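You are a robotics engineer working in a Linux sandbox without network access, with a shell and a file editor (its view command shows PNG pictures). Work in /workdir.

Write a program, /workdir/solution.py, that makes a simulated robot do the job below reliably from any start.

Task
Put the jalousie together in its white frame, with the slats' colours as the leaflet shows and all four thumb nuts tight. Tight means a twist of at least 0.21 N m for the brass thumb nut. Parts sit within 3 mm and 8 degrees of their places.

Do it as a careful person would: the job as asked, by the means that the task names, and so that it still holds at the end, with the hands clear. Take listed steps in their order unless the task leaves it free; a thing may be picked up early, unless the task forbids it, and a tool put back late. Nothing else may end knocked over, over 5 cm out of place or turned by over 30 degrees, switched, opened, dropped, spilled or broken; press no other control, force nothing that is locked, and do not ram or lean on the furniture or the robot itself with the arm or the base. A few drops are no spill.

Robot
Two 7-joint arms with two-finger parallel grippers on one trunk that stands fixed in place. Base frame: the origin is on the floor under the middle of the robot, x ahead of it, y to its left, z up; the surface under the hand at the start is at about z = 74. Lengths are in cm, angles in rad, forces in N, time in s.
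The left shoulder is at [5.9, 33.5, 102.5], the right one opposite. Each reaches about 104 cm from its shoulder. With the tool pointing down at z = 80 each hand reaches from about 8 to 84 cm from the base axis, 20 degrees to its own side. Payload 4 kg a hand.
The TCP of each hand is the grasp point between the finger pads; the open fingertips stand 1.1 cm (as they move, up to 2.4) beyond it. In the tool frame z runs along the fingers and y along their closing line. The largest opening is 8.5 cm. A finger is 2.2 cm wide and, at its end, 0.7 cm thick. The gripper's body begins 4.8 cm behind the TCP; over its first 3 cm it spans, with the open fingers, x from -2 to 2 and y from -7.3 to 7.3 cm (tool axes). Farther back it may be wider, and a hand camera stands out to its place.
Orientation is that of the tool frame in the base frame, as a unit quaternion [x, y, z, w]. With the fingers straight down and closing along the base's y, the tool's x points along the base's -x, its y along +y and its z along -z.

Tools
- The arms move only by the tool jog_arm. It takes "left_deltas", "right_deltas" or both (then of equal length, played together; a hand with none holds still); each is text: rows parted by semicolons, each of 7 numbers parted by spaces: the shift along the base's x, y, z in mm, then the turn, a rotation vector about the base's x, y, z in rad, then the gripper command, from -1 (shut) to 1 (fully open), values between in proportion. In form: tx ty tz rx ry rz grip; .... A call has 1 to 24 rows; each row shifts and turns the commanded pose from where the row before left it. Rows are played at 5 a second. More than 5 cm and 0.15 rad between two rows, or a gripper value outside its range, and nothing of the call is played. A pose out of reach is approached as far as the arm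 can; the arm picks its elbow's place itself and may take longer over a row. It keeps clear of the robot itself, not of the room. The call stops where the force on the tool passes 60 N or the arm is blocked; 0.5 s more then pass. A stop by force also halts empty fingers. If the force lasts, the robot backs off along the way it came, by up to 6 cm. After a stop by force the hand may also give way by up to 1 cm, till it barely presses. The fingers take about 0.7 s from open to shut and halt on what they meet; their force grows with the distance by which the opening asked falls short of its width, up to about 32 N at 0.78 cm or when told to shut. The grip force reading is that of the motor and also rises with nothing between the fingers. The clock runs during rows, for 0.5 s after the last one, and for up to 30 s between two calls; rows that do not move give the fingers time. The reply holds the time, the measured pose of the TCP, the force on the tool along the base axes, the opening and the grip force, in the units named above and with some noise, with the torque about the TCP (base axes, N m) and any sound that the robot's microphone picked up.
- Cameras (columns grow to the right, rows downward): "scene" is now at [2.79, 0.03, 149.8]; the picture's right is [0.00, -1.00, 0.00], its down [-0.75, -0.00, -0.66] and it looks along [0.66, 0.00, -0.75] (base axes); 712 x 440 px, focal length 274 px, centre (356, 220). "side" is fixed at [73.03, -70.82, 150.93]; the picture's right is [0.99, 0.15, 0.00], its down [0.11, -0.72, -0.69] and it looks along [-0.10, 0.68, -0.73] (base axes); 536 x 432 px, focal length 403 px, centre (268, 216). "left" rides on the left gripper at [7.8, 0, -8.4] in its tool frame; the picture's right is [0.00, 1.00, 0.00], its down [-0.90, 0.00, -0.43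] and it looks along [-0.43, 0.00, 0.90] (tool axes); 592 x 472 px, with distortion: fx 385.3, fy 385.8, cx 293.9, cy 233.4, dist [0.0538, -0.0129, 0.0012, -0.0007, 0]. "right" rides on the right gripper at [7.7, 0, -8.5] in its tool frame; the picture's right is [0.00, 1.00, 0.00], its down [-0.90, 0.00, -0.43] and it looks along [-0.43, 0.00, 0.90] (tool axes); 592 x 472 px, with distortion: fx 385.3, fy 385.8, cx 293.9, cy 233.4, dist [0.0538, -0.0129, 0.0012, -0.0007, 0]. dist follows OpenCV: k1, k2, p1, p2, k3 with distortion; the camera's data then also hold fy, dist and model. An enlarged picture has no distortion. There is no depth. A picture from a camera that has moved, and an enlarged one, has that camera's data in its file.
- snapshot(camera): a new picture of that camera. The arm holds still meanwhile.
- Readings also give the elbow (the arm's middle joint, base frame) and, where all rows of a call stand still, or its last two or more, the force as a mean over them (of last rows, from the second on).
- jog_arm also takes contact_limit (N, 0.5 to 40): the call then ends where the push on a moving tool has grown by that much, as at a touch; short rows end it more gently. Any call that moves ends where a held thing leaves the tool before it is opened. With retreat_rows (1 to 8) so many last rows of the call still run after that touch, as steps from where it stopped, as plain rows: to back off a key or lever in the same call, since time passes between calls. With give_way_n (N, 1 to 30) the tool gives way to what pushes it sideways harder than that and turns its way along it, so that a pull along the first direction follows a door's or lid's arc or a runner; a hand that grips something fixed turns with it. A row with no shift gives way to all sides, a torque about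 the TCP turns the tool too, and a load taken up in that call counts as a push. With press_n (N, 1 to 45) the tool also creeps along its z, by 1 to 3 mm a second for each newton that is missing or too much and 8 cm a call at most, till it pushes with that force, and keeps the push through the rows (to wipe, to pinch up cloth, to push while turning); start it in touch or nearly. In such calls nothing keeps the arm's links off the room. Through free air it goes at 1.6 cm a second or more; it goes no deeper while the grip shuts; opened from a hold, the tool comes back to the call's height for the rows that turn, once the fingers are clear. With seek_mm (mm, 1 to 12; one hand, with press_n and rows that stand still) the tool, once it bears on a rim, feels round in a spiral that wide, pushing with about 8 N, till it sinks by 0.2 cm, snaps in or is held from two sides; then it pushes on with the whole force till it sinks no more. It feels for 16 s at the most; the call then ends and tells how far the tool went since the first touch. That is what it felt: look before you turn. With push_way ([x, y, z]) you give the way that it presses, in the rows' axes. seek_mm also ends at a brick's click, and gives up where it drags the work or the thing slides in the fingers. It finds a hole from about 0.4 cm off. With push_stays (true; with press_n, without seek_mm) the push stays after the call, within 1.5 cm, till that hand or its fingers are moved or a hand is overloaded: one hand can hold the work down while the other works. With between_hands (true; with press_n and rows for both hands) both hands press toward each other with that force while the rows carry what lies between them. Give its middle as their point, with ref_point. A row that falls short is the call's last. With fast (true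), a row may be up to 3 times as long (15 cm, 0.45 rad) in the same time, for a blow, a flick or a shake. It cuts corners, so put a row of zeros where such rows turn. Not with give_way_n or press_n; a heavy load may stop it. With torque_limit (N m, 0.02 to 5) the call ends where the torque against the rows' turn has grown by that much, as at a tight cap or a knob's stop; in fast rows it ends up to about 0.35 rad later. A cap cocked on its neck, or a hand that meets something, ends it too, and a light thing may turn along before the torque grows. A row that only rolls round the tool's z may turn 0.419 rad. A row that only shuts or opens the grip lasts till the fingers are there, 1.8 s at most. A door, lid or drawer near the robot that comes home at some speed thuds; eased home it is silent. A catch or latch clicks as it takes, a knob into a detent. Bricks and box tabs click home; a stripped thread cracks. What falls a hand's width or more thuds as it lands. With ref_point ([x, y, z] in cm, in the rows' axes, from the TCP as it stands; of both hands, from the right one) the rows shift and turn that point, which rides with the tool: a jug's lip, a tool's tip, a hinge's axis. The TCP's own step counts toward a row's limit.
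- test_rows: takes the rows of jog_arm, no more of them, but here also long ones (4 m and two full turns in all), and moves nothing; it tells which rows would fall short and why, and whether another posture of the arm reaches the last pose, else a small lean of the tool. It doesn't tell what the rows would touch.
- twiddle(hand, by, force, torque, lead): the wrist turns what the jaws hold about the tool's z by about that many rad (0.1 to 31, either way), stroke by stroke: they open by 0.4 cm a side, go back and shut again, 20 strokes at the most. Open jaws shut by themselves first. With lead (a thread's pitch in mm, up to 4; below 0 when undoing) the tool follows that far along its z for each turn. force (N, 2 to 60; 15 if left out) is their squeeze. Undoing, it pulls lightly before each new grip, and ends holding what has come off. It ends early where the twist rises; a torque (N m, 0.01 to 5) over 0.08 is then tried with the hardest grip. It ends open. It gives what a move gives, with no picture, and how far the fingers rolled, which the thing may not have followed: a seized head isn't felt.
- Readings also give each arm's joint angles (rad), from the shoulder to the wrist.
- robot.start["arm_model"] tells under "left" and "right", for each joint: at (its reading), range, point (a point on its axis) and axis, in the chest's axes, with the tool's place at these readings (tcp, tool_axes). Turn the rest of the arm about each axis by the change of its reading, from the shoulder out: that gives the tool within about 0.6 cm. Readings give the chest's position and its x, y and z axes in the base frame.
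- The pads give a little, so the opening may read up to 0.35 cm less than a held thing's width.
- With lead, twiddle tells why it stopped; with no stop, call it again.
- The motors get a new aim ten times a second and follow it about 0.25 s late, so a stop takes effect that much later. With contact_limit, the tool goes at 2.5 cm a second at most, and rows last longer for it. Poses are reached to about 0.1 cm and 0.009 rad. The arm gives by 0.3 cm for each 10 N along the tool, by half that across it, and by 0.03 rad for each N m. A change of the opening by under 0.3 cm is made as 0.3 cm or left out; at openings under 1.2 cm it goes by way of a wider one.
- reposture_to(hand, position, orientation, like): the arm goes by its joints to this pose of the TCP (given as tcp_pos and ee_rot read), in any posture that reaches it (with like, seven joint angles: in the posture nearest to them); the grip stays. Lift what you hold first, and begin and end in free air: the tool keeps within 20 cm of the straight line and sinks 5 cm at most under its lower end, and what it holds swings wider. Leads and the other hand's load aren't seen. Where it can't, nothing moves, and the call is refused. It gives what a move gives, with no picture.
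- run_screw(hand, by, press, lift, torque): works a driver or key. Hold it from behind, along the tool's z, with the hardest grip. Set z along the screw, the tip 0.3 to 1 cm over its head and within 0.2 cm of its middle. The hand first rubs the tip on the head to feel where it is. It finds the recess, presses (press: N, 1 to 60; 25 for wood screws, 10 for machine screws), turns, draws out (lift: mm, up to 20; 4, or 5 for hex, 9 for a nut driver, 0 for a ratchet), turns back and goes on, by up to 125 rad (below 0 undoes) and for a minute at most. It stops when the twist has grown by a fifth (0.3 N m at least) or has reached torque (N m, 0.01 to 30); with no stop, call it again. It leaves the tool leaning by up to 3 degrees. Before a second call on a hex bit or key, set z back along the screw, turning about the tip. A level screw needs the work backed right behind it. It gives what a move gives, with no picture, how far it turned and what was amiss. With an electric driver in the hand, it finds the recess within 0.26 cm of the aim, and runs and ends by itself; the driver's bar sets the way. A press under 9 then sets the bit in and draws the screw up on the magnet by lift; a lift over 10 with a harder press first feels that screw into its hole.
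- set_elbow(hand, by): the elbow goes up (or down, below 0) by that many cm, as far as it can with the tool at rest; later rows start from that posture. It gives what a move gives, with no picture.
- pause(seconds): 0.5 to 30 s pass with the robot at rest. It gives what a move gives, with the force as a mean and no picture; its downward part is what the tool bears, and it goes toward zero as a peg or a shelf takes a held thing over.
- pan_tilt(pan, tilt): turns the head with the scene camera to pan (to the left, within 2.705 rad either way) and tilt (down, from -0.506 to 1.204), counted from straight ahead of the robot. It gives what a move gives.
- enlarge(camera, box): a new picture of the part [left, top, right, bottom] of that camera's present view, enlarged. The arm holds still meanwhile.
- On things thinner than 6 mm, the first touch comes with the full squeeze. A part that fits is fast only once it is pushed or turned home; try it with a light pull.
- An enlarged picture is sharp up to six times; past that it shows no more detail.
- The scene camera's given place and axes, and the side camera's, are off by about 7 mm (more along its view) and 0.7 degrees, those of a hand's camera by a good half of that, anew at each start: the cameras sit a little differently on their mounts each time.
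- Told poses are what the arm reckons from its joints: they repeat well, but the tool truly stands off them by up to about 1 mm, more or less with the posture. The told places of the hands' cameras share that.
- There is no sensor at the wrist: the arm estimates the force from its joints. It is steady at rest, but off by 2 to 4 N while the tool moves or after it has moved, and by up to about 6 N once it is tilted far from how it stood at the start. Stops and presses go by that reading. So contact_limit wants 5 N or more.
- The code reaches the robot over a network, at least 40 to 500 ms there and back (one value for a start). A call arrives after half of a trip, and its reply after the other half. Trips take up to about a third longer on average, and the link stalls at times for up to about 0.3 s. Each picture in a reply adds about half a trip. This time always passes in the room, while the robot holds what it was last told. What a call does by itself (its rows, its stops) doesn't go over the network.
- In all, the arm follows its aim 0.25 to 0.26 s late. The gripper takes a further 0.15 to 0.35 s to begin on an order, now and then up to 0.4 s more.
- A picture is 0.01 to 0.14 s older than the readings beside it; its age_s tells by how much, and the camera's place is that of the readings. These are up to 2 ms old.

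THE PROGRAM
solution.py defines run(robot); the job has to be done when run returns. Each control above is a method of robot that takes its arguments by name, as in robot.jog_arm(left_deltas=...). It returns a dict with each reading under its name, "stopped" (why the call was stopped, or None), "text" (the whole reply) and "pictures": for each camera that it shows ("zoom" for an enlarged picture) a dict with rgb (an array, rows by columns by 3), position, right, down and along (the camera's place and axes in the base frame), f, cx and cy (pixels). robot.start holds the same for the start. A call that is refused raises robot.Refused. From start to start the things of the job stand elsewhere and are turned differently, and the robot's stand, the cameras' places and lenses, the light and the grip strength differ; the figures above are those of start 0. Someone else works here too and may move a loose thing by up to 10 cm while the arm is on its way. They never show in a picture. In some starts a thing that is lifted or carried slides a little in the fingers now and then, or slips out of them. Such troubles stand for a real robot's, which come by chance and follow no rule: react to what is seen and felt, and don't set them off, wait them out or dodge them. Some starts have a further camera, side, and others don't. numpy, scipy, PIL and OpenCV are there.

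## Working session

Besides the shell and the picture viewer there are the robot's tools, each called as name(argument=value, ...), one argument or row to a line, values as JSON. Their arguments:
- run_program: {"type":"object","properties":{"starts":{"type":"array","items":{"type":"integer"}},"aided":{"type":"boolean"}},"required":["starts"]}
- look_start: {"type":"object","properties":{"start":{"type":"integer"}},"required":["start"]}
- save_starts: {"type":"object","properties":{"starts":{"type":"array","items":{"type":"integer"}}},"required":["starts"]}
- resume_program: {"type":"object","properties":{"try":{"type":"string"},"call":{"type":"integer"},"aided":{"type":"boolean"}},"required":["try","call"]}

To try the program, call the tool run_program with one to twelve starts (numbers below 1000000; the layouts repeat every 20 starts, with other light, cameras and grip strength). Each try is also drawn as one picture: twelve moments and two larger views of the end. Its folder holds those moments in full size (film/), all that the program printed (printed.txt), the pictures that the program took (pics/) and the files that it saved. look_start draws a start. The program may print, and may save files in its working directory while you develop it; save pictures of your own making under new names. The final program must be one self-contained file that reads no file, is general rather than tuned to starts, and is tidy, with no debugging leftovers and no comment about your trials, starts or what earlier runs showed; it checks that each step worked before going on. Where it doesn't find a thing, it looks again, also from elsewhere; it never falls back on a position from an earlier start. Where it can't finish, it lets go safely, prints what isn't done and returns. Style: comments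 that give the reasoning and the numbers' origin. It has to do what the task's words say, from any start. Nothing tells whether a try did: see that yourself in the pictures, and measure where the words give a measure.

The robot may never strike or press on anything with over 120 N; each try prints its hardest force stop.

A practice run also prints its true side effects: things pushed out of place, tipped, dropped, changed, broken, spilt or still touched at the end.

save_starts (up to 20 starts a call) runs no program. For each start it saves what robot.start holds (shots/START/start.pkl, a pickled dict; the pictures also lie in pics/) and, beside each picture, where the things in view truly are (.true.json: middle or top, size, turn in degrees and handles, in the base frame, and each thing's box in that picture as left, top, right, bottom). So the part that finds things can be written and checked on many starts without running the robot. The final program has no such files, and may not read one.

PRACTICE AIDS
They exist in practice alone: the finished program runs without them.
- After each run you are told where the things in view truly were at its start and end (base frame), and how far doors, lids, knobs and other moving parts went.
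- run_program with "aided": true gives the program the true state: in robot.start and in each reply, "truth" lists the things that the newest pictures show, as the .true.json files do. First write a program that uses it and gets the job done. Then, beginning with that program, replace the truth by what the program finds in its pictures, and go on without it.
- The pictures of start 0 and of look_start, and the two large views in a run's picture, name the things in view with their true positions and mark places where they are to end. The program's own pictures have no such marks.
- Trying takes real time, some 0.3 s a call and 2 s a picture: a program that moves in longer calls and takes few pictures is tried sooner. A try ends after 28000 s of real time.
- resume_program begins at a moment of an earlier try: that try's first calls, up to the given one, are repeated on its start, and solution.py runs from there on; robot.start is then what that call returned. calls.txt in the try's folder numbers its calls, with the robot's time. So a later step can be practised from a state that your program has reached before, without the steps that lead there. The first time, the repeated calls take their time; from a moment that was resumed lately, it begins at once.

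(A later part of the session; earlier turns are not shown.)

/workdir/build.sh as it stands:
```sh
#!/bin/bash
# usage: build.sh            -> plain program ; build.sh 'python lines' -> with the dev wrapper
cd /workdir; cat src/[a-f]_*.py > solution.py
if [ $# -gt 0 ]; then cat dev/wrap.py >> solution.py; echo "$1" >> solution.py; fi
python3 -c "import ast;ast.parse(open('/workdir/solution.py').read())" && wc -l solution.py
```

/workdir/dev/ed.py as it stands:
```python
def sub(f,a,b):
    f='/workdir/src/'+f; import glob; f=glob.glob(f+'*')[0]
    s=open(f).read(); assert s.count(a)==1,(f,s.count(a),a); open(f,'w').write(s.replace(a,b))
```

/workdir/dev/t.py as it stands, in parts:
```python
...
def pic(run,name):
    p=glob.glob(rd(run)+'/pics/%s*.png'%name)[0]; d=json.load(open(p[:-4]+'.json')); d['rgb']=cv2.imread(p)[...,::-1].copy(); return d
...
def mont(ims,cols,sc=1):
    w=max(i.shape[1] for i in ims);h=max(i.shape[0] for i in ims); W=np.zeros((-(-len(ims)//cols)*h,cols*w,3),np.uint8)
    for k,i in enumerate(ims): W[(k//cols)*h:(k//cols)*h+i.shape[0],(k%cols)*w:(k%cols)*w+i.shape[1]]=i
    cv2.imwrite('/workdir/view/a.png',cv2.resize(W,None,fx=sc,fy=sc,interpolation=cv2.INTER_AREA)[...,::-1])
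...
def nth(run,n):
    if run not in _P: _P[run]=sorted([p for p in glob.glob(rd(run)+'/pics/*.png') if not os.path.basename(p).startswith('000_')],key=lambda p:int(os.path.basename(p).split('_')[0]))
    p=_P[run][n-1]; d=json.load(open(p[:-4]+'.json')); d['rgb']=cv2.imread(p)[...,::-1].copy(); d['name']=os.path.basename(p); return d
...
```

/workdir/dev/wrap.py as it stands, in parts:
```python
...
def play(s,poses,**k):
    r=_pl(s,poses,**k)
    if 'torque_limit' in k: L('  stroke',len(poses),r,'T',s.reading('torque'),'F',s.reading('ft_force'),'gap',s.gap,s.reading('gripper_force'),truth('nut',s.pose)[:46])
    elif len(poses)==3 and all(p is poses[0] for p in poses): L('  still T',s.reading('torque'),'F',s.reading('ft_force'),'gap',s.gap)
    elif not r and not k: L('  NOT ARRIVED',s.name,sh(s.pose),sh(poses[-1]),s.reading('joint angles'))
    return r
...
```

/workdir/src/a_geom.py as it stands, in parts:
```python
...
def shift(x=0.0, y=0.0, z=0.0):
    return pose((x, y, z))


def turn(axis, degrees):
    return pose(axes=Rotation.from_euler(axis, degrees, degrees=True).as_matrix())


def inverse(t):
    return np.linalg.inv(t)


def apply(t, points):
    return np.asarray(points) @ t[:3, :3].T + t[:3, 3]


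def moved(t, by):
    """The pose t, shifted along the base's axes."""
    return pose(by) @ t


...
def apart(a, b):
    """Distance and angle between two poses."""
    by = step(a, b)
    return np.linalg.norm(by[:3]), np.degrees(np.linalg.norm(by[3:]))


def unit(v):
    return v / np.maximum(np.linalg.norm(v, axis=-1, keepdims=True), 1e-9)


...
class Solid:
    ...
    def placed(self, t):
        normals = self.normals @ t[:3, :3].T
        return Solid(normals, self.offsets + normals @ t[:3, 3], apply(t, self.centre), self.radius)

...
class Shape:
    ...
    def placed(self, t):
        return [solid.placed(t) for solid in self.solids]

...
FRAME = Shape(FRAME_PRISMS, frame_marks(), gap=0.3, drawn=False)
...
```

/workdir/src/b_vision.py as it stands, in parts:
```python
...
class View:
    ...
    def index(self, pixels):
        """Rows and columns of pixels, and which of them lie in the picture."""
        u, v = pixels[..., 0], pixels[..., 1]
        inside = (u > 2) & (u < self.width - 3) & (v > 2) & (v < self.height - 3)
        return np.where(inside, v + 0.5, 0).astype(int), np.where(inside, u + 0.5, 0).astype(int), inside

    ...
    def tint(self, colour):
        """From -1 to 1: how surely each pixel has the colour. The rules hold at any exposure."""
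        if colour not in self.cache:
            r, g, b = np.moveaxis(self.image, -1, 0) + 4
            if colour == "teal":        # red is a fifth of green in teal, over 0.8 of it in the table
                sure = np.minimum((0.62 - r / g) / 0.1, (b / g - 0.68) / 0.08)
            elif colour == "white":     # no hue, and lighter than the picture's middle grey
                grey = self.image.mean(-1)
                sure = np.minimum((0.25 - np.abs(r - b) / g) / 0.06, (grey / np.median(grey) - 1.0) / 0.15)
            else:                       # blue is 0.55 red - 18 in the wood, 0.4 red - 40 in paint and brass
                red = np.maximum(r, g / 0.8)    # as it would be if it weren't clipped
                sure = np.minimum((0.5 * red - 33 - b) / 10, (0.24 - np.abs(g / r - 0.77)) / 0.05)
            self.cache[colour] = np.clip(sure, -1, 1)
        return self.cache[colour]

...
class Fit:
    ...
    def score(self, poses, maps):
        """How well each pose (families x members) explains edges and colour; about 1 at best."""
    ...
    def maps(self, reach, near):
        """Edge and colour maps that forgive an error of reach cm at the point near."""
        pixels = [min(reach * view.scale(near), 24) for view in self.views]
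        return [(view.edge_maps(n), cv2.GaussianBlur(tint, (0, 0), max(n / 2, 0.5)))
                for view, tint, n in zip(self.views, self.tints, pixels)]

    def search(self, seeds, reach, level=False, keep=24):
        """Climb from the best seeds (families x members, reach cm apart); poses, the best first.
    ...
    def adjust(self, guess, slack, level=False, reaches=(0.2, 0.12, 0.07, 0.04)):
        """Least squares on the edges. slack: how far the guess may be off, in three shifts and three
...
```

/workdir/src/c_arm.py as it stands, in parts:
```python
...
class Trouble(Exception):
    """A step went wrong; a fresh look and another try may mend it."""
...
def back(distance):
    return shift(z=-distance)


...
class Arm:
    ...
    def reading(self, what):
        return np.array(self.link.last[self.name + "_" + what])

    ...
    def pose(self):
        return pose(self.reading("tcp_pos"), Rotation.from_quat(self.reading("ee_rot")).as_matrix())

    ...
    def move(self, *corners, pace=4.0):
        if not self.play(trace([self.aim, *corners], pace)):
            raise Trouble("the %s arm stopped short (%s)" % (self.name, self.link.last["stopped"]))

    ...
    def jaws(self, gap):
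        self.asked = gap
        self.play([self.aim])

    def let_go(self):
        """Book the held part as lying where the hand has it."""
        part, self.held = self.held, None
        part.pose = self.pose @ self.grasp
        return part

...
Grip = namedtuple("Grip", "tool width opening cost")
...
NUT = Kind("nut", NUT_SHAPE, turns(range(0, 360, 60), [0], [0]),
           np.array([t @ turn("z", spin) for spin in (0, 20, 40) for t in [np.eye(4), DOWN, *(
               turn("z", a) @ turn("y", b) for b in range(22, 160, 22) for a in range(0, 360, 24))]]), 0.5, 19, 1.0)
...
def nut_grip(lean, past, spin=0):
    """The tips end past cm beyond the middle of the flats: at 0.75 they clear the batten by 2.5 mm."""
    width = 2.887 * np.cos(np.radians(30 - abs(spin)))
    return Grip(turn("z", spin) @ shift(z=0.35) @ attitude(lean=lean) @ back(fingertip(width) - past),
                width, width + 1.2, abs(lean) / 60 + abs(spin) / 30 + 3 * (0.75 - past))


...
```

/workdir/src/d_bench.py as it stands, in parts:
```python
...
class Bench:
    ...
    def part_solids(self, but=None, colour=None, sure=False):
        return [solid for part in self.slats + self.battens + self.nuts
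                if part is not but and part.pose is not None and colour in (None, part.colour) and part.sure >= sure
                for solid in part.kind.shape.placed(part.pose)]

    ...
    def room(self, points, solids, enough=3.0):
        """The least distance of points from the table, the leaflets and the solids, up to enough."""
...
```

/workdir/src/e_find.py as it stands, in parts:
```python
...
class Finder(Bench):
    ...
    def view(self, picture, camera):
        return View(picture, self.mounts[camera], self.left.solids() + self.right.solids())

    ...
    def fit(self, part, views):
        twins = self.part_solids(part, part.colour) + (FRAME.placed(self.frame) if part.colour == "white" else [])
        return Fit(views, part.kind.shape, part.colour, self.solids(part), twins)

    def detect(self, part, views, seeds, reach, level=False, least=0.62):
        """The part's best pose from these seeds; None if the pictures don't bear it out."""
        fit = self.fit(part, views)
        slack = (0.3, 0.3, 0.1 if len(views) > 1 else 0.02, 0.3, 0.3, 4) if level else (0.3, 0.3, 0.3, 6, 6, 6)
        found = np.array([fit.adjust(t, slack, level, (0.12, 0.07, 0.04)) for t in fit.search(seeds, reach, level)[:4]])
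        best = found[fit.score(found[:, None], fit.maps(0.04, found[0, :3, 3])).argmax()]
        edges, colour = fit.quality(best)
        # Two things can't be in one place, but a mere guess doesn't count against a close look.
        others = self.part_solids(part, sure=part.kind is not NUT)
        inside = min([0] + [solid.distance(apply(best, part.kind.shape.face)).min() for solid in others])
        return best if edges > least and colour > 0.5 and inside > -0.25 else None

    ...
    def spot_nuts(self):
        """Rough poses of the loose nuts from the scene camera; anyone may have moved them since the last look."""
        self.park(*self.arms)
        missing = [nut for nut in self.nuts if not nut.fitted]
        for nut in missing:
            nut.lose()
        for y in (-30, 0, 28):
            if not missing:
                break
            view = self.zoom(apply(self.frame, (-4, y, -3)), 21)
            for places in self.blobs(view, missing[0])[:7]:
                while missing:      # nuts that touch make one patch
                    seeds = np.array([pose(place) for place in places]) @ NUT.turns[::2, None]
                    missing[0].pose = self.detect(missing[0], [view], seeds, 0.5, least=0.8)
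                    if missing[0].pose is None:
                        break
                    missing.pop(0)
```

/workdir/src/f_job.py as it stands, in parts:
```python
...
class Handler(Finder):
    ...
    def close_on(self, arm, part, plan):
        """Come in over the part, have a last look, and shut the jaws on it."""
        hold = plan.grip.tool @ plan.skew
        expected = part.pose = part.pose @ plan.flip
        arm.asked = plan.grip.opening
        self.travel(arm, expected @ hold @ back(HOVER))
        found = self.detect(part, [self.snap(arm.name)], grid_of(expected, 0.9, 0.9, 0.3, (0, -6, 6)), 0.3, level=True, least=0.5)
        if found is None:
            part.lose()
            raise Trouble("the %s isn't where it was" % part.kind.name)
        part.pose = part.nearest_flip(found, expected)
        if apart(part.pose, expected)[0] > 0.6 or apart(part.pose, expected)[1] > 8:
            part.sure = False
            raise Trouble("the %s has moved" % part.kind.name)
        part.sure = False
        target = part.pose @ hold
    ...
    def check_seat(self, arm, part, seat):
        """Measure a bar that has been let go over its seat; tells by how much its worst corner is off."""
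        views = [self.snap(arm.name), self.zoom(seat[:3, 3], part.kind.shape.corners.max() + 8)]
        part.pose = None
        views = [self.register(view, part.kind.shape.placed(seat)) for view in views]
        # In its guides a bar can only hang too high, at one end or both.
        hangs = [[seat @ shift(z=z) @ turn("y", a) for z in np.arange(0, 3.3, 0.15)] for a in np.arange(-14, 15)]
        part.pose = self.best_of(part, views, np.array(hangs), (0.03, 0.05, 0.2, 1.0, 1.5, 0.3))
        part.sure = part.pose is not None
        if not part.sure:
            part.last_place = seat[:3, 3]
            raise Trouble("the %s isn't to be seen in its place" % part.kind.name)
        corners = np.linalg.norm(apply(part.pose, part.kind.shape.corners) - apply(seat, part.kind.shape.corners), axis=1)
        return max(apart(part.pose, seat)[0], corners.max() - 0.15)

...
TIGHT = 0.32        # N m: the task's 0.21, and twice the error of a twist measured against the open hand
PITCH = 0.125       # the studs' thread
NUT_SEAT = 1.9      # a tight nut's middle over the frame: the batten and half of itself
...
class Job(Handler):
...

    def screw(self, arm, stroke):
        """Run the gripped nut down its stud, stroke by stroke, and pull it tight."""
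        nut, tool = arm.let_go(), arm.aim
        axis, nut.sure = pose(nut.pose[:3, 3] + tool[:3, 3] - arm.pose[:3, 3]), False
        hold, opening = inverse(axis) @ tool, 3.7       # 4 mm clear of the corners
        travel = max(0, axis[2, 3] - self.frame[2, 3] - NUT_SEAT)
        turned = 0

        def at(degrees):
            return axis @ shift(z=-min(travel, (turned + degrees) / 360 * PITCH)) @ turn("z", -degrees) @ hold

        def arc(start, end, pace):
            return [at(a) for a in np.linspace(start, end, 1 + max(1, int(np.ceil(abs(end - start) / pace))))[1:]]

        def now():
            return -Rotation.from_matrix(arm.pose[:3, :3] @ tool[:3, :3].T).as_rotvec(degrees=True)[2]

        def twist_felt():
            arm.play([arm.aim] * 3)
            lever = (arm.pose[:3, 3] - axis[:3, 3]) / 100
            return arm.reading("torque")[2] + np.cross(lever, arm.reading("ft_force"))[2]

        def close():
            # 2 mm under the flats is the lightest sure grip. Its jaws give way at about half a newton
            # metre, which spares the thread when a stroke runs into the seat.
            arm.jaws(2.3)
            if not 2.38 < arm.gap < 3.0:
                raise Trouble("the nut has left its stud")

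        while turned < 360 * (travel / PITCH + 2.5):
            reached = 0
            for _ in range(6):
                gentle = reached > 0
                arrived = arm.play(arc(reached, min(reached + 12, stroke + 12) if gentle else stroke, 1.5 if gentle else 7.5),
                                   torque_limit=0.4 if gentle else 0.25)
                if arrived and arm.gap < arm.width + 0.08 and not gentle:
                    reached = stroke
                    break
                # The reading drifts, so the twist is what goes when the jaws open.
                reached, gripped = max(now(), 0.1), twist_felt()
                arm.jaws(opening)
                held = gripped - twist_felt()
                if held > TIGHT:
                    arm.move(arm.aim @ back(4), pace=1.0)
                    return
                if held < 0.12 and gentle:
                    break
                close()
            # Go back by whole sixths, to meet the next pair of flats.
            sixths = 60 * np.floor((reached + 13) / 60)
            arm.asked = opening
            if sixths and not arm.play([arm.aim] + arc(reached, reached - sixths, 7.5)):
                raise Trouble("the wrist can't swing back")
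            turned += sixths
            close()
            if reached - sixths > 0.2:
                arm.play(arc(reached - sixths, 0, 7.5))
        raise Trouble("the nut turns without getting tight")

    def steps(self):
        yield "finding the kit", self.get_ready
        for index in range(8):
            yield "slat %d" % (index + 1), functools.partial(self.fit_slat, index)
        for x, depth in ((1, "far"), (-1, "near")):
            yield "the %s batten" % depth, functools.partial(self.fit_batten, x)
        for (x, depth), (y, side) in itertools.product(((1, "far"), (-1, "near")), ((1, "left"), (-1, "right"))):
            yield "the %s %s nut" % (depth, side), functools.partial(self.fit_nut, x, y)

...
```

View /workdir/view/a.png

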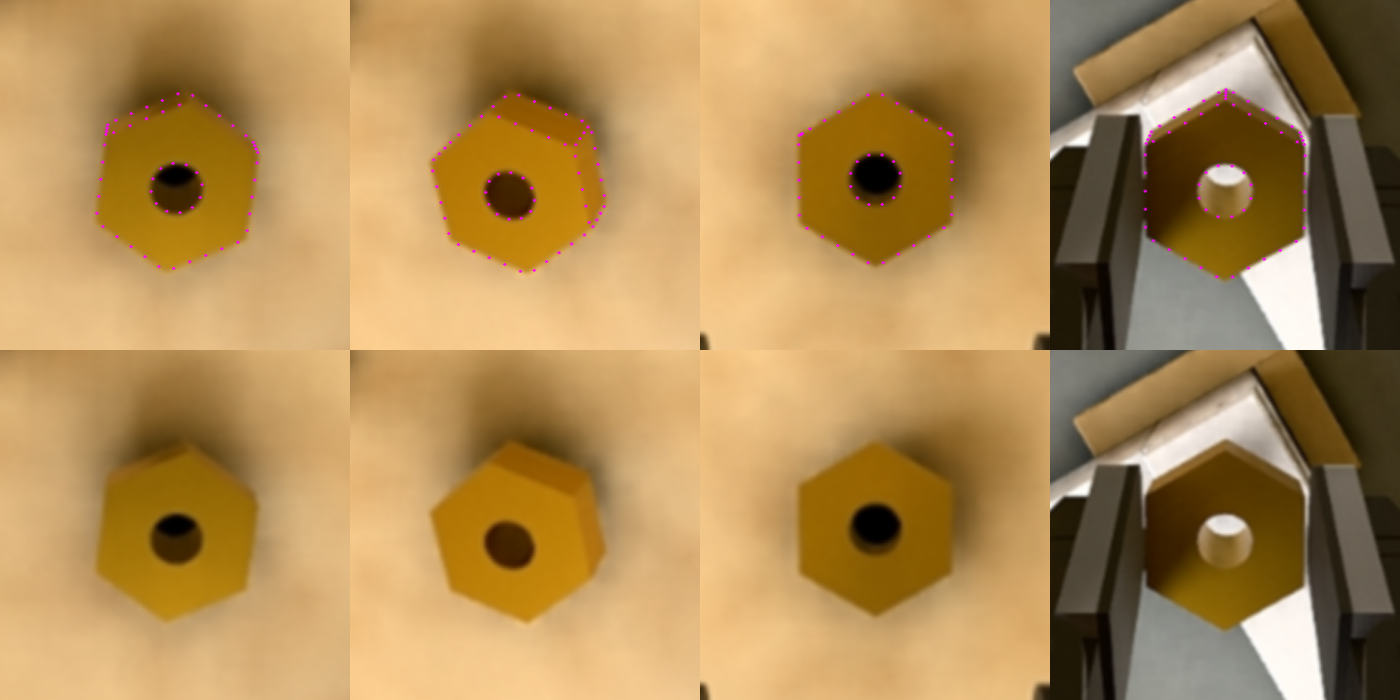

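```bash
cd /workdir && ls runs; ls runs/005*/pics runs/006*/pics | grep png | tr '\n' ' '; grep -n -i "nut\|gap" runs/005*/printed.txt | head -20 | cut -c1-200; head -12 runs/007*/printed.txt | cut -c1-200
```

```text
002_start19
003_start1
004_start1
005_start1
006_start1
007_start1
008_start1
009_start1
010_start0
010_start10
010_start19
011_start1
012_start0
012_start1
012_start19
013_start0
013_start1
013_start19
014_start0
014_start1
014_start19
000_left.png 000_right.png 000_scene.png 000_side.png 027_zoom.png 028_scene.png 033_scene.png 034_zoom.png 041_right.png 044_right.png 050_zoom.png 051_right.png 052_scene.png 054_scene.png 055_right.png 057_scene.png 059_scene.png 061_scene.png 063_scene.png 066_scene.png 069_scene.png 072_scene.png 073_zoom.png 077_zoom.png 081_right.png 161_scene.png 163_scene.png 165_scene.png 167_scene.png 169_scene.png 171_scene.png 173_scene.png 175_scene.png 177_scene.png 179_scene.png 181_scene.png 183_scene.png 185_scene.png 187_scene.png 189_right.png 2:repost right t 9.7 p [ 49.02 -15.03  84.04] dp [ 0.02 -0.03  0.04] dr [ 0.1  0.  -0.2] F [0.8, -2.0, -0.8] T [0.44, 0.03, 0.07] gap 8.53 0.1 q [0.27, 0.62, -0.18, 1.73, 0.14, 0.8, -0.52]
4:table 0 right t 13.5 p [ 48.97 -15.03  76.37] dp [0. 0. 0.] dr [0. 0. 0.] F [1.4, -0.4, 0.1] T [0.28, 0.14, 0.05] gap 0.0 26.2 q [0.3, 0.76, -0.14, 1.78, 0.17, 0.61, -0.55]
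6:table 2.5 right t 17.9 p [ 49.04 -14.95  76.4 ] dp [0. 0. 0.] dr [0. 0. 0.] F [0.2, -0.7, -0.1] T [0.22, -0.12, 0.08] gap 2.48 0.0 q [0.3, 0.76, -0.14, 1.78, 0.17, 0.61, -0.55]
8:table 4.2 right t 22.6 p [ 49.01 -15.04  76.22] dp [0. 0. 0.] dr [0. 0. 0.] F [-0.7, -0.5, -0.3] T [0.12, -0.11, 0.1] gap 4.2 0.0 q [0.3, 0.76, -0.14, 1.78, 0.17, 0.6, -0.54]
13:batten right t 33.3 p [ 62.18 -26.91  78.22] dp [0.01 0.04 0.02] dr [0.1 0.  0.5] F [2.6, -0.5, -1.0] T [0.18, 0.23, 0.12] gap 2.8 34.6 q [0.06, 0.77, -0.09, 1.71, 0.21, 0.42, -0.3]
20:in right t 44.3 p [56.62 -5.43 80.82] dp [0. 0. 0.] dr [0. 0. 0.] F [1.2, 0.6, 0.2] T [0.09, -0.07, 0.19] gap 2.8 35.0 q [-0.0, 0.94, -0.7, 1.45, 0.44, 0.81, 0.85]
26:nut right t 59.1 p [ 46.48 -46.39  76.84] dp [-0.06 -0.13 -0.06] dr [-0.1  0.1 -0. ] F [0.4, 0.0, -0.7] T [0.2, 0.01, 0.14] gap 2.52 35.1 q [-0.38, 0.7, -0.08, 1.92, 0.1, 0.54, -0.26]
31:pre right t 66.1 p [ 56.5  -17.89  83.69] dp [ 0.02 -0.11 -0.12] dr [-0.1  0.1  0.2] F [1.8, -0.6, -0.7] T [0.15, 0.2, 0.15] gap 2.52 35.1 q [0.16, 0.74, -0.22, 1.51, 0.19, 0.91, -0.44]
32:   TRUTH brass thumb nut [56.5, -17.9, 81.7] -180.0 0 [80.8, 82.6]
34:on right t 70.2 p [ 56.52 -17.9   82.89] dp [0. 0. 0.] dr [0. 0. 0.] F [1.8, -1.9, 1.0] T [0.29, 0.15, 0.16] gap 2.52 34.7 q [0.16, 0.75, -0.22, 1.51, 0.19, 0.9, -0.44]
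36:   TRUTH brass thumb nut [56.5, -17.9, 80.9] -180.0 0 [80.0, 81.8]
37:turn right t 73.0 p [ 56.52 -17.91  82.88] dp [ 0.   -0.01  0.01] dr [ 0.1  0.1 -0. ] F [0.9, -0.6, 0.8] T [0.21, 0.06, 0.1] gap 2.52 34.8 q [0.24, 0.74, -0.07, 1.52, 0.06, 0.88, -0.86]
38:   TRUTH brass thumb nut [56.5, -17.9, 80.9] 150.0 0 [80.0, 81.8]
39:turn right t 75.4 p [ 56.51 -17.92  82.87] dp [-0.01 -0.02  0.02] dr [0.1 0.1 0.2] F [-0.1, 0.1, 1.6] T [0.05, -0.01, -0.02] gap 2.52 35.2 q [0.33, 0.74, 0.07, 1.52, -0.06, 0.88, -1.28]
40:   TRUTH brass thumb nut [56.5, -17.9, 80.9] 120.0 0 [80.0, 81.8]
41:turn right t 77.9 p [ 56.51 -17.92  82.86] dp [-0.01 -0.02  0.03] dr [ 0.1 -0.  -0.1] F [-1.8, 0.4, 2.2] T [-0.03, -0.19, 0.07] gap 2.52 34.7 q [0.42, 0.74, 0.22, 1.52, -0.19, 0.9, -1.71]
42:   TRUTH brass thumb nut [56.5, -17.9, 80.9] 90.0 0 [80.0, 81.8]
43:turn right t 80.3 p [ 56.5  -17.92  82.85] dp [-0.02 -0.02  0.04] dr [ 0.1 -0.   0.1] F [0.8, -0.1, 3.7] T [0.01, 0.14, 0.13] gap 2.52 34.8 q [0.51, 0.75, 0.36, 1.53, -0.31, 0.92, -2.14]
44:   TRUTH brass thumb nut [56.5, -17.9, 80.9] 60.0 0 [80.0, 81.8]
45:tw right t 112.6 p [ 56.55 -17.87  82.78] dp [0. 0. 0.] dr [0. 0. 0.] F [-0.9, -0.8, 0.8] T [0.15, -0.28, 0.03] gap 3.85 0.2 q [0.58, 0.78, 0.49, 1.51, -0.42, 0.96, -2.05]
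ik [-0.13  0.59 -0.25  1.68 -0.4   0.78  1.51] 0.0
repost right t 279.7 p [ 56.32 -18.66  90.01] dp [ 0.   -0.    0.03] dr [ 0.   0.  -0.1] F [0.3, -2.1, -2.2] T [0.52, -0.17, -0.01] gap 2.73 0.2 q [-0.13, 0.59, -0.25, 1.68, -0.4, 0.78, 1.51]
0 yaw 67.2 67.2 Tz 0.18 0.15 dF [2.9 2.6 0.1] gap 2.52 7.0 80.4 None
1 yaw 59.1 59.1 Tz 0.05 0.06 dF [2.9 2.2 0.1] gap 2.52 -1.0 80.4 None
2 yaw 51.2 50.7 Tz 0.09 0.03 dF [ 2.   0.4 -0.1] gap 2.52 -10.0 80.4 None
3 yaw 43.3 43.3 Tz 0.07 0.09 dF [0.2 0.5 0.2] gap 2.52 -17.0 80.4 None
4 yaw 35.2 35.2 Tz 0.09 0.1 dF [-0.8  1.   0.6] gap 2.52 -25.0 80.4 None
5 yaw 26.9 26.9 Tz -0.11 -0.05 dF [-1.2 -1.7 -0.1] gap 2.52 -33.0 80.4 None
6 yaw 18.8 18.8 Tz 0.07 0.03 dF [-1.4 -3.5  0.7] gap 2.52 -41.0 80.4 None
7 yaw 10.9 10.9 Tz 0.06 0.06 dF [-0.1  0.2  0.2] gap 2.52 -49.0 80.4 None
8 yaw 3.3 3.3 Tz 0.08 0.09 dF [ 0.3 -0.3  0.5] gap 2.52 -57.0 80.4 None
9 yaw 55.0 55.0 Tz 0.07 0.13 dF [-0.8  0.9  2.4] gap 2.52 -65.0 80.4 None
```

```bash
cd /workdir && grep -n "nut" runs/005_start1/solution.py | cut -c1-250; python3 -c "
exec(open('dev/t.py').read())
mont([pic('005',n)['rgb'][100:400,100:500] for n in ['051_right','055_right','081_right']]+[nth('014_start19',43)['rgb'][100:400,100:500]],2,1.6)"
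```

```text
112:    t=things(T,'nut'); t=min(t,key=lambda t:np.linalg.norm(np.array(t['centre'][:2])-[46.5,-46.4])); p=np.array(t['centre'])+[0,0,1.9]
114:    b.go(h,[(p+10*U,R,gcmd(4.2))]); b.go(h,[(p,R),(N,N)],step=1.5); fine(b,h,p,R); b.snap(h,'nut'); b.go(h,[(N,N,-1)]); b.show(h,'nut'); b.snap(h,'held')
116:    b.go(h,[(p+10*U,N),(B+2*U,R),(B+.3*U,N),(N,N)]); fine(b,h,B+.3*U,R); b.show(h,'pre'); szoom(b,B-2*U); b.snap(h,'pre'); tr(b,'nut',B)
117:    by(b,h,-1.6*U,step=.1,contact_limit=5); b.show(h,'on'); b.extra(); tr(b,'nut',B); b.snap(h,'on')
119:        b.go(h,[(b.cmd[h][0]-.02*U,Rz(-30)@b.cmd[h][1]),(N,N),(N,N),(N,N)]); b.show(h,'turn'); b.extra(); tr(b,'nut',B)
121:        b.r=robot.twiddle(hand=h,by=6.28,lead=1.25,torque=.25); b.sync(h); b.show(h,'tw'); b.extra(); tr(b,'nut',B)Traceback (most recent call last):
  File "<string>", line 3, in <module>
    mont([pic('005',n)['rgb'][100:400,100:500] for n in ['051_right','055_right','081_right']]+[nth('014_start19',43)['rgb'][100:400,100:500]],2,1.6)
          ~~~^^^^^^^^^
  File "<string>", line 6, in pic
IndexError: list index out of range
```

View /workdir/view/a.png

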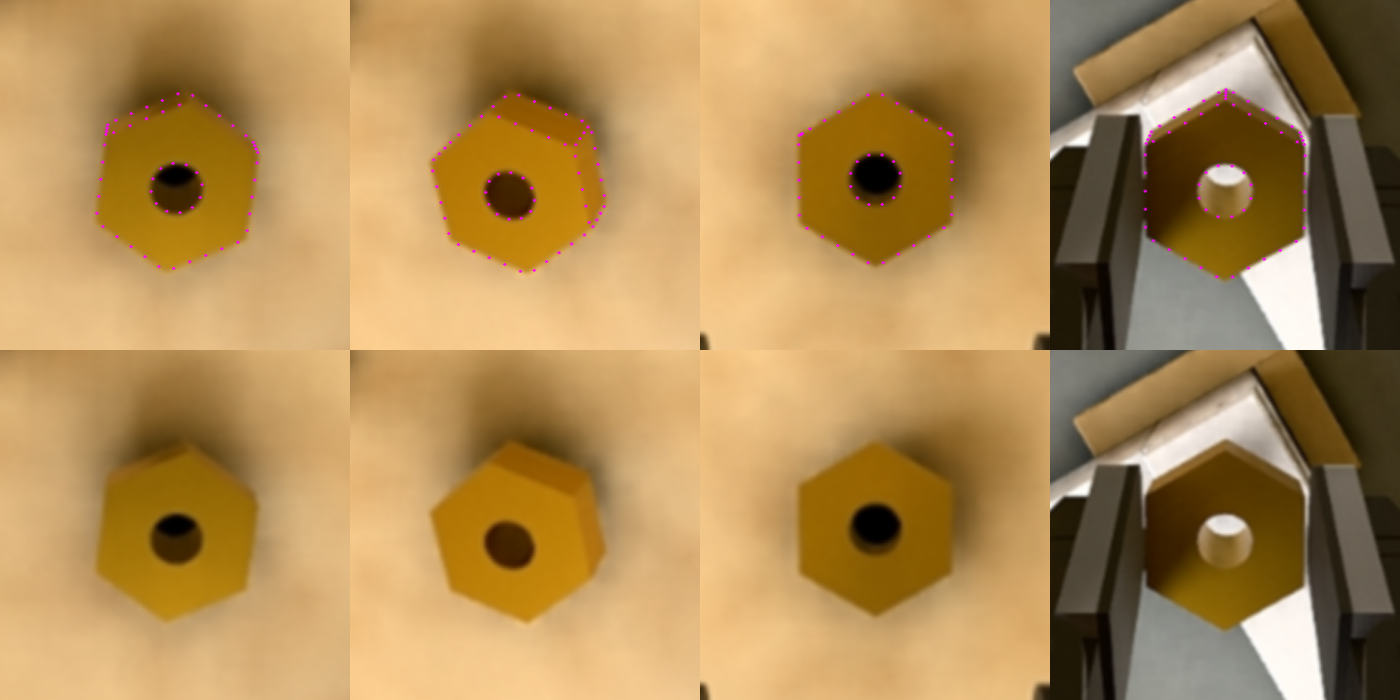

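```bash
cd /workdir && ls runs/005_start1/pics/*right.png; python3 -c "
exec(open('dev/t.py').read())
fs=sorted(glob.glob('runs/005_start1/pics/*right.png'))[-4:-1]
mont([cv2.imread(f)[100:400,100:500,::-1] for f in fs]+[nth('014_start19',43)['rgb'][100:400,100:500]],2,1.5)"
```

```text
runs/005_start1/pics/000_right.png
runs/005_start1/pics/041_right.png
runs/005_start1/pics/044_right.png
runs/005_start1/pics/051_right.png
runs/005_start1/pics/055_right.png
```

View /workdir/view/a.png

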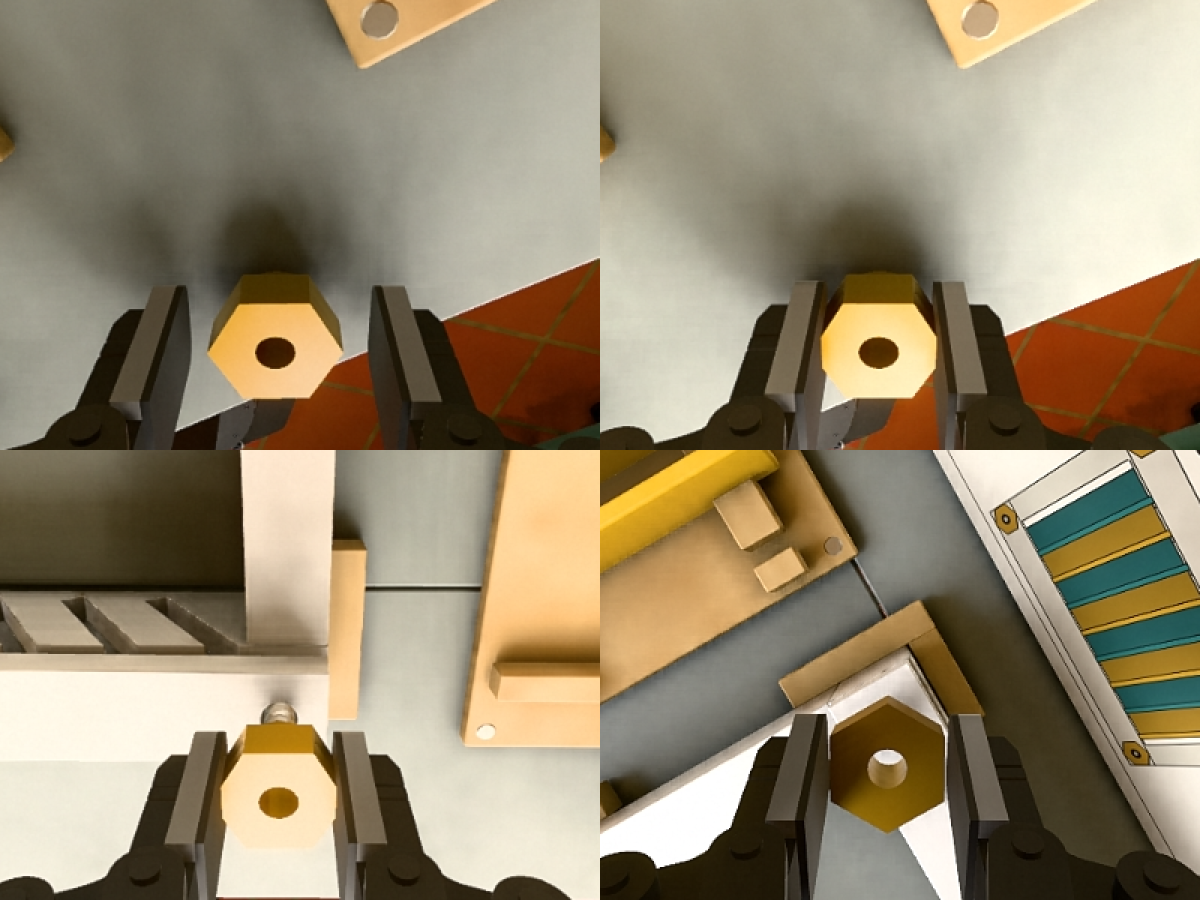

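```bash
cd /workdir && python3 - <<'EOF'
exec(open('dev/ed.py').read())
sub('c_','''    """The tips end past cm beyond the middle of the flats: at 0.75 they clear the batten by 2.5 mm."""
    width = 2.887 * np.cos(np.radians(30 - abs(spin)))
    return Grip(turn("z", spin) @''','''    """The tips end past cm beyond the hexagon's middle: at 0.75 they clear the batten by 2.5 mm.

    The jaws close farthest, to 2.52, and hold steadiest where they meet two of its corners.
    """
    width = 2.9 * np.cos(np.radians(30 - abs(spin)))
    return Grip(turn("z", 30 + spin) @''')
sub('b_',"sure = np.minimum((0.5 * red - 33 - b) / 10,","sure = np.minimum((np.maximum(0.5 * red - 33, 0.03 * red + 5) - b) / 10,")
sub('e_',"""    def detect(self, part, views, seeds, reach, level=False, least=0.62):
        \"\"\"The part's best pose from these seeds; None if the pictures don't bear it out.\"\"\"
""","""    def detect(self, part, views, seeds, reach, level=False, least=0.62, expected=None):
        \"\"\"The part's best pose from these seeds; None if the pictures don't bear it out.

        An expected pose wins a near tie: a bar whose ends are out of sight fits anywhere along itself.
        \"\"\"
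""")
sub('e_',"""        found = np.array([fit.adjust(t, slack, level, (0.12, 0.07, 0.04)) for t in fit.search(seeds, reach, level)[:4]])
        best = found[fit.score(found[:, None], fit.maps(0.04, found[0, :3, 3])).argmax()]
""","""        found = [fit.adjust(t, slack, level, (0.12, 0.07, 0.04)) for t in fit.search(seeds, reach, level)[:4]]
        found = np.array(found + ([] if expected is None else [fit.adjust(expected, slack, level)]))
        scores = fit.score(found[:, None], fit.maps(0.04, found[0, :3, 3]))[:, 0]
        best = found[-1 if expected is not None and scores[-1] > 0.88 * scores.max() else scores.argmax()]
""")
sub('f_',"0.3, level=True, least=0.5)\n        if found is None:","0.3, level=True, least=0.5, expected=expected)\n        if found is None:")
sub('f_',"(0.03, 0.05, 0.2, 1.0, 1.5, 0.3))","(0.02, 0.02, 0.2, 0.1, 1.5, 0.1))")
sub('e_',"""                    missing[0].pose = self.detect(missing[0], [view], seeds, 0.5, least=0.8)
                    if missing[0].pose is None:
                        break
                    missing.pop(0)""","""                    found = self.detect(missing[0], [view], seeds, 0.5, least=0.75)
                    if found is None:
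                        break
                    # One view leaves the distance open: the nut is as far off as it can be without sinking in.
                    ray, solids = unit(found[:3, 3] - view.eye), self.fixtures + FRAME.placed(self.frame) + self.part_solids(sure=True)
                    for distance in np.arange(-1.5, 3, 0.15):
                        t = moved(found, distance * ray)
                        if self.room(apply(t, NUT.shape.corners), solids, 0.1) < 0.05:
                            break
                    if any(nut.pose is not None and apart(nut.pose, t)[0] < 1.6 for nut in self.nuts):
                        break
                    missing.pop(0).pose = t""")
s=open('src/f_job.py').read()
a=s.index("    def screw(self, arm, stroke):"); b=s.index("    def steps(self):")
s=s[:a]+'''    def screw(self, arm, stroke):
        """Run the gripped nut down its stud, stroke by stroke, and pull it tight."""
        nut, tool = arm.let_go(), arm.aim
        axis, nut.sure = pose(nut.pose[:3, 3] + tool[:3, 3] - arm.pose[:3, 3]), False
        hold, opening = inverse(axis) @ tool, 3.7       # 4 mm clear of the corners
        travel = max(0, axis[2, 3] - self.frame[2, 3] - NUT_SEAT)
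        turned = proofs = 0

        def wrist():
            return -Rotation.from_matrix(arm.aim[:3, :3] @ tool[:3, :3].T).as_rotvec(degrees=True)[2]

        def wind(end, pace=8, **limit):
            """Turn the hand about the stud, following the thread down."""
            angles = np.linspace(wrist(), end, 2 + int(abs(end - wrist()) / pace))[1:]
            return arm.play([axis @ shift(z=-min(travel, (turned + a) / 360 * PITCH)) @ turn("z", -a) @ hold
                             for a in angles], **limit)

        def twist_felt():
            arm.play([arm.aim] * 3)
            lever = (arm.pose[:3, 3] - axis[:3, 3]) / 100
            return arm.reading("torque")[2] + np.cross(lever, arm.reading("ft_force"))[2]

        def close():
            # 2 mm under the nut's width is the lightest sure grip. Its jaws give way at about half a
            # newton metre, which spares the thread when a stroke runs into the seat.
            arm.jaws(2.3)
            if not 2.38 < arm.gap < 3.0:
                raise Trouble("the nut has left its stud")

        for _ in range(int((travel / PITCH + 2.5) * 360 / stroke) + 12):
            width = arm.gap
            # Once the nut bears, the turn goes on slowly and for 10 degrees only.
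            arrived = wind(wrist() + 10, 1.5, torque_limit=0.45) if proofs else wind(stroke, torque_limit=0.3)
            pried = arm.gap > width + 0.07
            if proofs or pried or not arrived:
                # The reading drifts, so the twist is what goes when the jaws open. That is good to 0.1 N m,
                # and wants a second proof: the same again, or jaws that the nut has pried apart.
                gripped = twist_felt()
                arm.jaws(opening)
                twist_held = gripped - twist_felt()
                proofs = proofs + 1 + pried if twist_held > TIGHT else 0
                if proofs > 1:
                    return arm.move(arm.aim @ back(4), pace=1.0)
            # Go back by whole sixths, to meet the nut the same way again.
            sixths = 60 * ((wrist() + 10) // 60)
            if sixths > 0:
                arm.asked, turned = opening, turned + sixths
                if not (arm.play([arm.aim]) and wind(wrist() - sixths)):
                    raise Trouble("the wrist can't swing back")
            close()
        raise Trouble("the nut turns without getting tight")

'''+s[b:]
open('src/f_job.py','w').write(s)
EOF
./build.sh 'ONLY=[0,1,9,10,11]; Job.attempt=once'
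```

```text
1776 solution.py
```

run_program(
  starts=[1,0,19],
  aided=true,
)

```text
start 1: the program ran to its end; ended at 732 s after 427 calls; force stops 0; side effects: wjalousie nut4 is still touched; picture: runs/015_start1/film.png
truly, at the start (base frame, cm): jalousie slat middle [65.5, 32.7, 76.8], turned -90.0 degrees; jalousie slat middle [65.5, 21.9, 76.8], turned -90.0 degrees; jalousie slat middle [65.5, 30.0, 76.8], turned -90.0 degrees; jalousie slat middle [65.5, 19.2, 76.8], turned -90.0 degrees; jalousie slat middle [65.5, 27.2, 76.8], turned -90.0 degrees; jalousie slat middle [65.5, 16.4, 76.8], turned -90.0 degrees; jalousie slat middle [65.5, 24.6, 76.8], turned -90.0 degrees; jalousie slat middle [65.5, 13.8, 76.8], turned -90.0 degrees; cover batten middle [62.2, -27.0, 76.3], turned 0.0 degrees; cover batten middle [62.2, -32.8, 76.3], turned 0.0 degrees; brass thumb nut middle [48.4, -37.4, 74.9], turned -176.0 degrees; brass thumb nut middle [46.5, -46.4, 74.9], turned 152.0 degrees; brass thumb nut middle [60.0, -47.4, 74.9], turned 87.0 degrees; brass thumb nut middle [62.7, -40.2, 75.7], turned 25.0 degrees; jalousie frame middle [64.0, -5.5, 77.3], turned -90.0 degrees; jalousie leaflet middle [86.9, 15.7, 87.3], turned -90.0 degrees
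truly, at the end (base frame, cm): jalousie slat middle [65.5, 32.7, 76.8], turned -90.0 degrees; jalousie slat middle [65.5, 21.9, 76.8], turned -90.0 degrees; jalousie slat middle [65.5, 30.0, 76.8], turned -90.0 degrees; jalousie slat middle [65.5, 19.2, 76.8], turned -90.0 degrees; jalousie slat middle [65.5, 27.2, 76.8], turned -90.0 degrees; jalousie slat middle [65.5, 16.4, 76.8], turned -90.0 degrees; jalousie slat middle [65.5, 24.6, 76.8], turned -90.0 degrees; jalousie slat middle [63.9, -15.0, 76.3], turned -90.0 degrees; cover batten middle [71.3, -5.5, 78.8], turned 90.0 degrees; cover batten middle [56.7, -5.4, 78.8], turned 90.0 degrees; brass thumb nut middle [48.4, -37.4, 74.9], turned -176.0 degrees; brass thumb nut middle [46.5, -46.4, 74.9], turned 152.0 degrees; brass thumb nut middle [60.0, -47.4, 74.9], turned 87.0 degrees; brass thumb nut middle [71.5, 6.8, 80.2], turned 95.0 degrees; jalousie frame middle [64.0, -5.5, 77.3], turned -90.0 degrees; jalousie leaflet middle [86.9, 15.7, 87.3], turned -90.0 degrees
<run_path>.Trouble: the nut turns without getting tight
NOT DONE t 732.0 pics 40

start 0: the program ran to its end; ended at 193 s after 99 calls; force stops 0; side effects: none; picture: runs/015_start0/film.png
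truly, at the start (base frame, cm): jalousie slat middle [75.5, 37.7, 76.8], turned -90.0 degrees; jalousie slat middle [75.5, 26.9, 76.8], turned -90.0 degrees; jalousie slat middle [75.5, 35.0, 76.8], turned -90.0 degrees; jalousie slat middle [75.5, 24.1, 76.8], turned -90.0 degrees; jalousie slat middle [75.5, 32.2, 76.8], turned -90.0 degrees; jalousie slat middle [75.5, 21.4, 76.8], turned -90.0 degrees; jalousie slat middle [75.5, 29.6, 76.8], turned -90.0 degrees; jalousie slat middle [75.5, 18.8, 76.8], turned -90.0 degrees; cover batten middle [72.2, -22.0, 76.3], turned 0.0 degrees; cover batten middle [72.2, -27.8, 76.3], turned 0.0 degrees; brass thumb nut middle [58.8, 4.9, 74.9], turned 52.0 degrees; brass thumb nut middle [67.0, -39.7, 75.2], turned 26.0 degrees; brass thumb nut middle [72.5, -41.4, 74.9], turned -28.0 degrees; brass thumb nut middle [74.7, -32.9, 75.7], turned 105.0 degrees; jalousie frame middle [74.0, -0.5, 77.3], turned -90.0 degrees; peg cap middle [63.0, -47.7, 75.8], turned -90.0 degrees
truly, at the end (base frame, cm): jalousie slat middle [75.5, 37.7, 76.8], turned -90.0 degrees; jalousie slat middle [75.5, 26.9, 76.8], turned -90.0 degrees; jalousie slat middle [75.5, 35.0, 76.8], turned -90.0 degrees; jalousie slat middle [75.5, 24.1, 76.8], turned -90.0 degrees; jalousie slat middle [75.5, 32.2, 76.8], turned -90.0 degrees; jalousie slat middle [75.5, 21.5, 76.8], turned -90.0 degrees; jalousie slat middle [75.5, 29.6, 76.8], turned -90.0 degrees; jalousie slat middle [74.0, -10.0, 76.3], turned 90.0 degrees; cover batten middle [72.2, -22.0, 76.3], turned 0.0 degrees; cover batten middle [72.2, -27.8, 76.3], turned 0.0 degrees; brass thumb nut middle [58.8, 4.9, 74.9], turned 52.0 degrees; brass thumb nut middle [67.0, -39.7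, 75.2], turned 26.0 degrees; brass thumb nut middle [72.5, -41.4, 74.9], turned -28.0 degrees; brass thumb nut middle [74.7, -32.9, 75.7], turned 105.0 degrees; jalousie frame middle [74.0, -0.5, 77.3], turned -90.0 degrees; sorbet maker leaflet middle [97.1, -21.7, 87.3], turned 90.0 degrees
<run_path>.Trouble: the slat isn't to be seen in its place
NOT DONE t 191.8 pics 24

start 19: the program ran to its end; ended at 121 s after 74 calls; force stops 0; side effects: wjalousie slat8 is still touched; picture: runs/015_start19/film.png
truly, at the start (base frame, cm): jalousie slat middle [55.5, 32.6, 76.8], turned -90.0 degrees; jalousie slat middle [55.5, 21.8, 76.8], turned -90.0 degrees; jalousie slat middle [55.5, 29.9, 76.8], turned -90.0 degrees; jalousie slat middle [55.5, 19.1, 76.8], turned -90.0 degrees; jalousie slat middle [55.5, 27.2, 76.8], turned -90.0 degrees; jalousie slat middle [55.5, 16.4, 76.8], turned -90.0 degrees; jalousie slat middle [55.5, 24.5, 76.8], turned -90.0 degrees; jalousie slat middle [55.5, 13.7, 76.8], turned -90.0 degrees; cover batten middle [52.2, -27.0, 76.3], turned 0.0 degrees; cover batten middle [52.2, -32.8, 76.3], turned 0.0 degrees; brass thumb nut middle [41.4, -13.3, 74.9], turned 68.0 degrees; brass thumb nut middle [38.0, -40.1, 74.9], turned -175.0 degrees; brass thumb nut middle [47.9, -42.8, 75.7], turned 135.0 degrees; brass thumb nut middle [55.8, -37.6, 75.7], turned -37.0 degrees; jalousie frame middle [54.0, -5.5, 77.3], turned -90.0 degrees; jalousie leaflet middle [76.9, 15.7, 87.3], turned -90.0 degrees
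truly, at the end (base frame, cm): jalousie slat middle [55.5, 32.6, 76.8], turned -90.0 degrees; jalousie slat middle [55.5, 21.8, 76.8], turned -90.0 degrees; jalousie slat middle [55.5, 29.9, 76.8], turned -90.0 degrees; jalousie slat middle [55.5, 19.1, 76.8], turned -90.0 degrees; jalousie slat middle [55.5, 27.2, 76.8], turned -90.0 degrees; jalousie slat middle [55.5, 16.4, 76.8], turned -90.0 degrees; jalousie slat middle [55.5, 24.5, 76.8], turned -90.0 degrees; jalousie slat middle [54.2, -18.8, 81.6], turned -90.0 degrees; cover batten middle [52.2, -27.0, 76.3], turned 0.0 degrees; cover batten middle [52.2, -32.8, 76.3], turned 0.0 degrees; brass thumb nut middle [41.4, -13.3, 74.9], turned 68.0 degrees; brass thumb nut middle [38.0, -40.1, 74.9], turned -175.0 degrees; brass thumb nut middle [47.9, -42.8, 75.7], turned 135.0 degrees; brass thumb nut middle [55.8, -37.6, 75.7], turned -37.0 degrees; jalousie frame middle [54.0, -5.5, 77.3], turned -90.0 degrees; sorbet maker leaflet middle [77.1, -26.7, 87.3], turned 90.0 degrees
<run_path>.Trouble: the slat has slid too far in the fingers
NOT DONE t 120.6 pics 21
```

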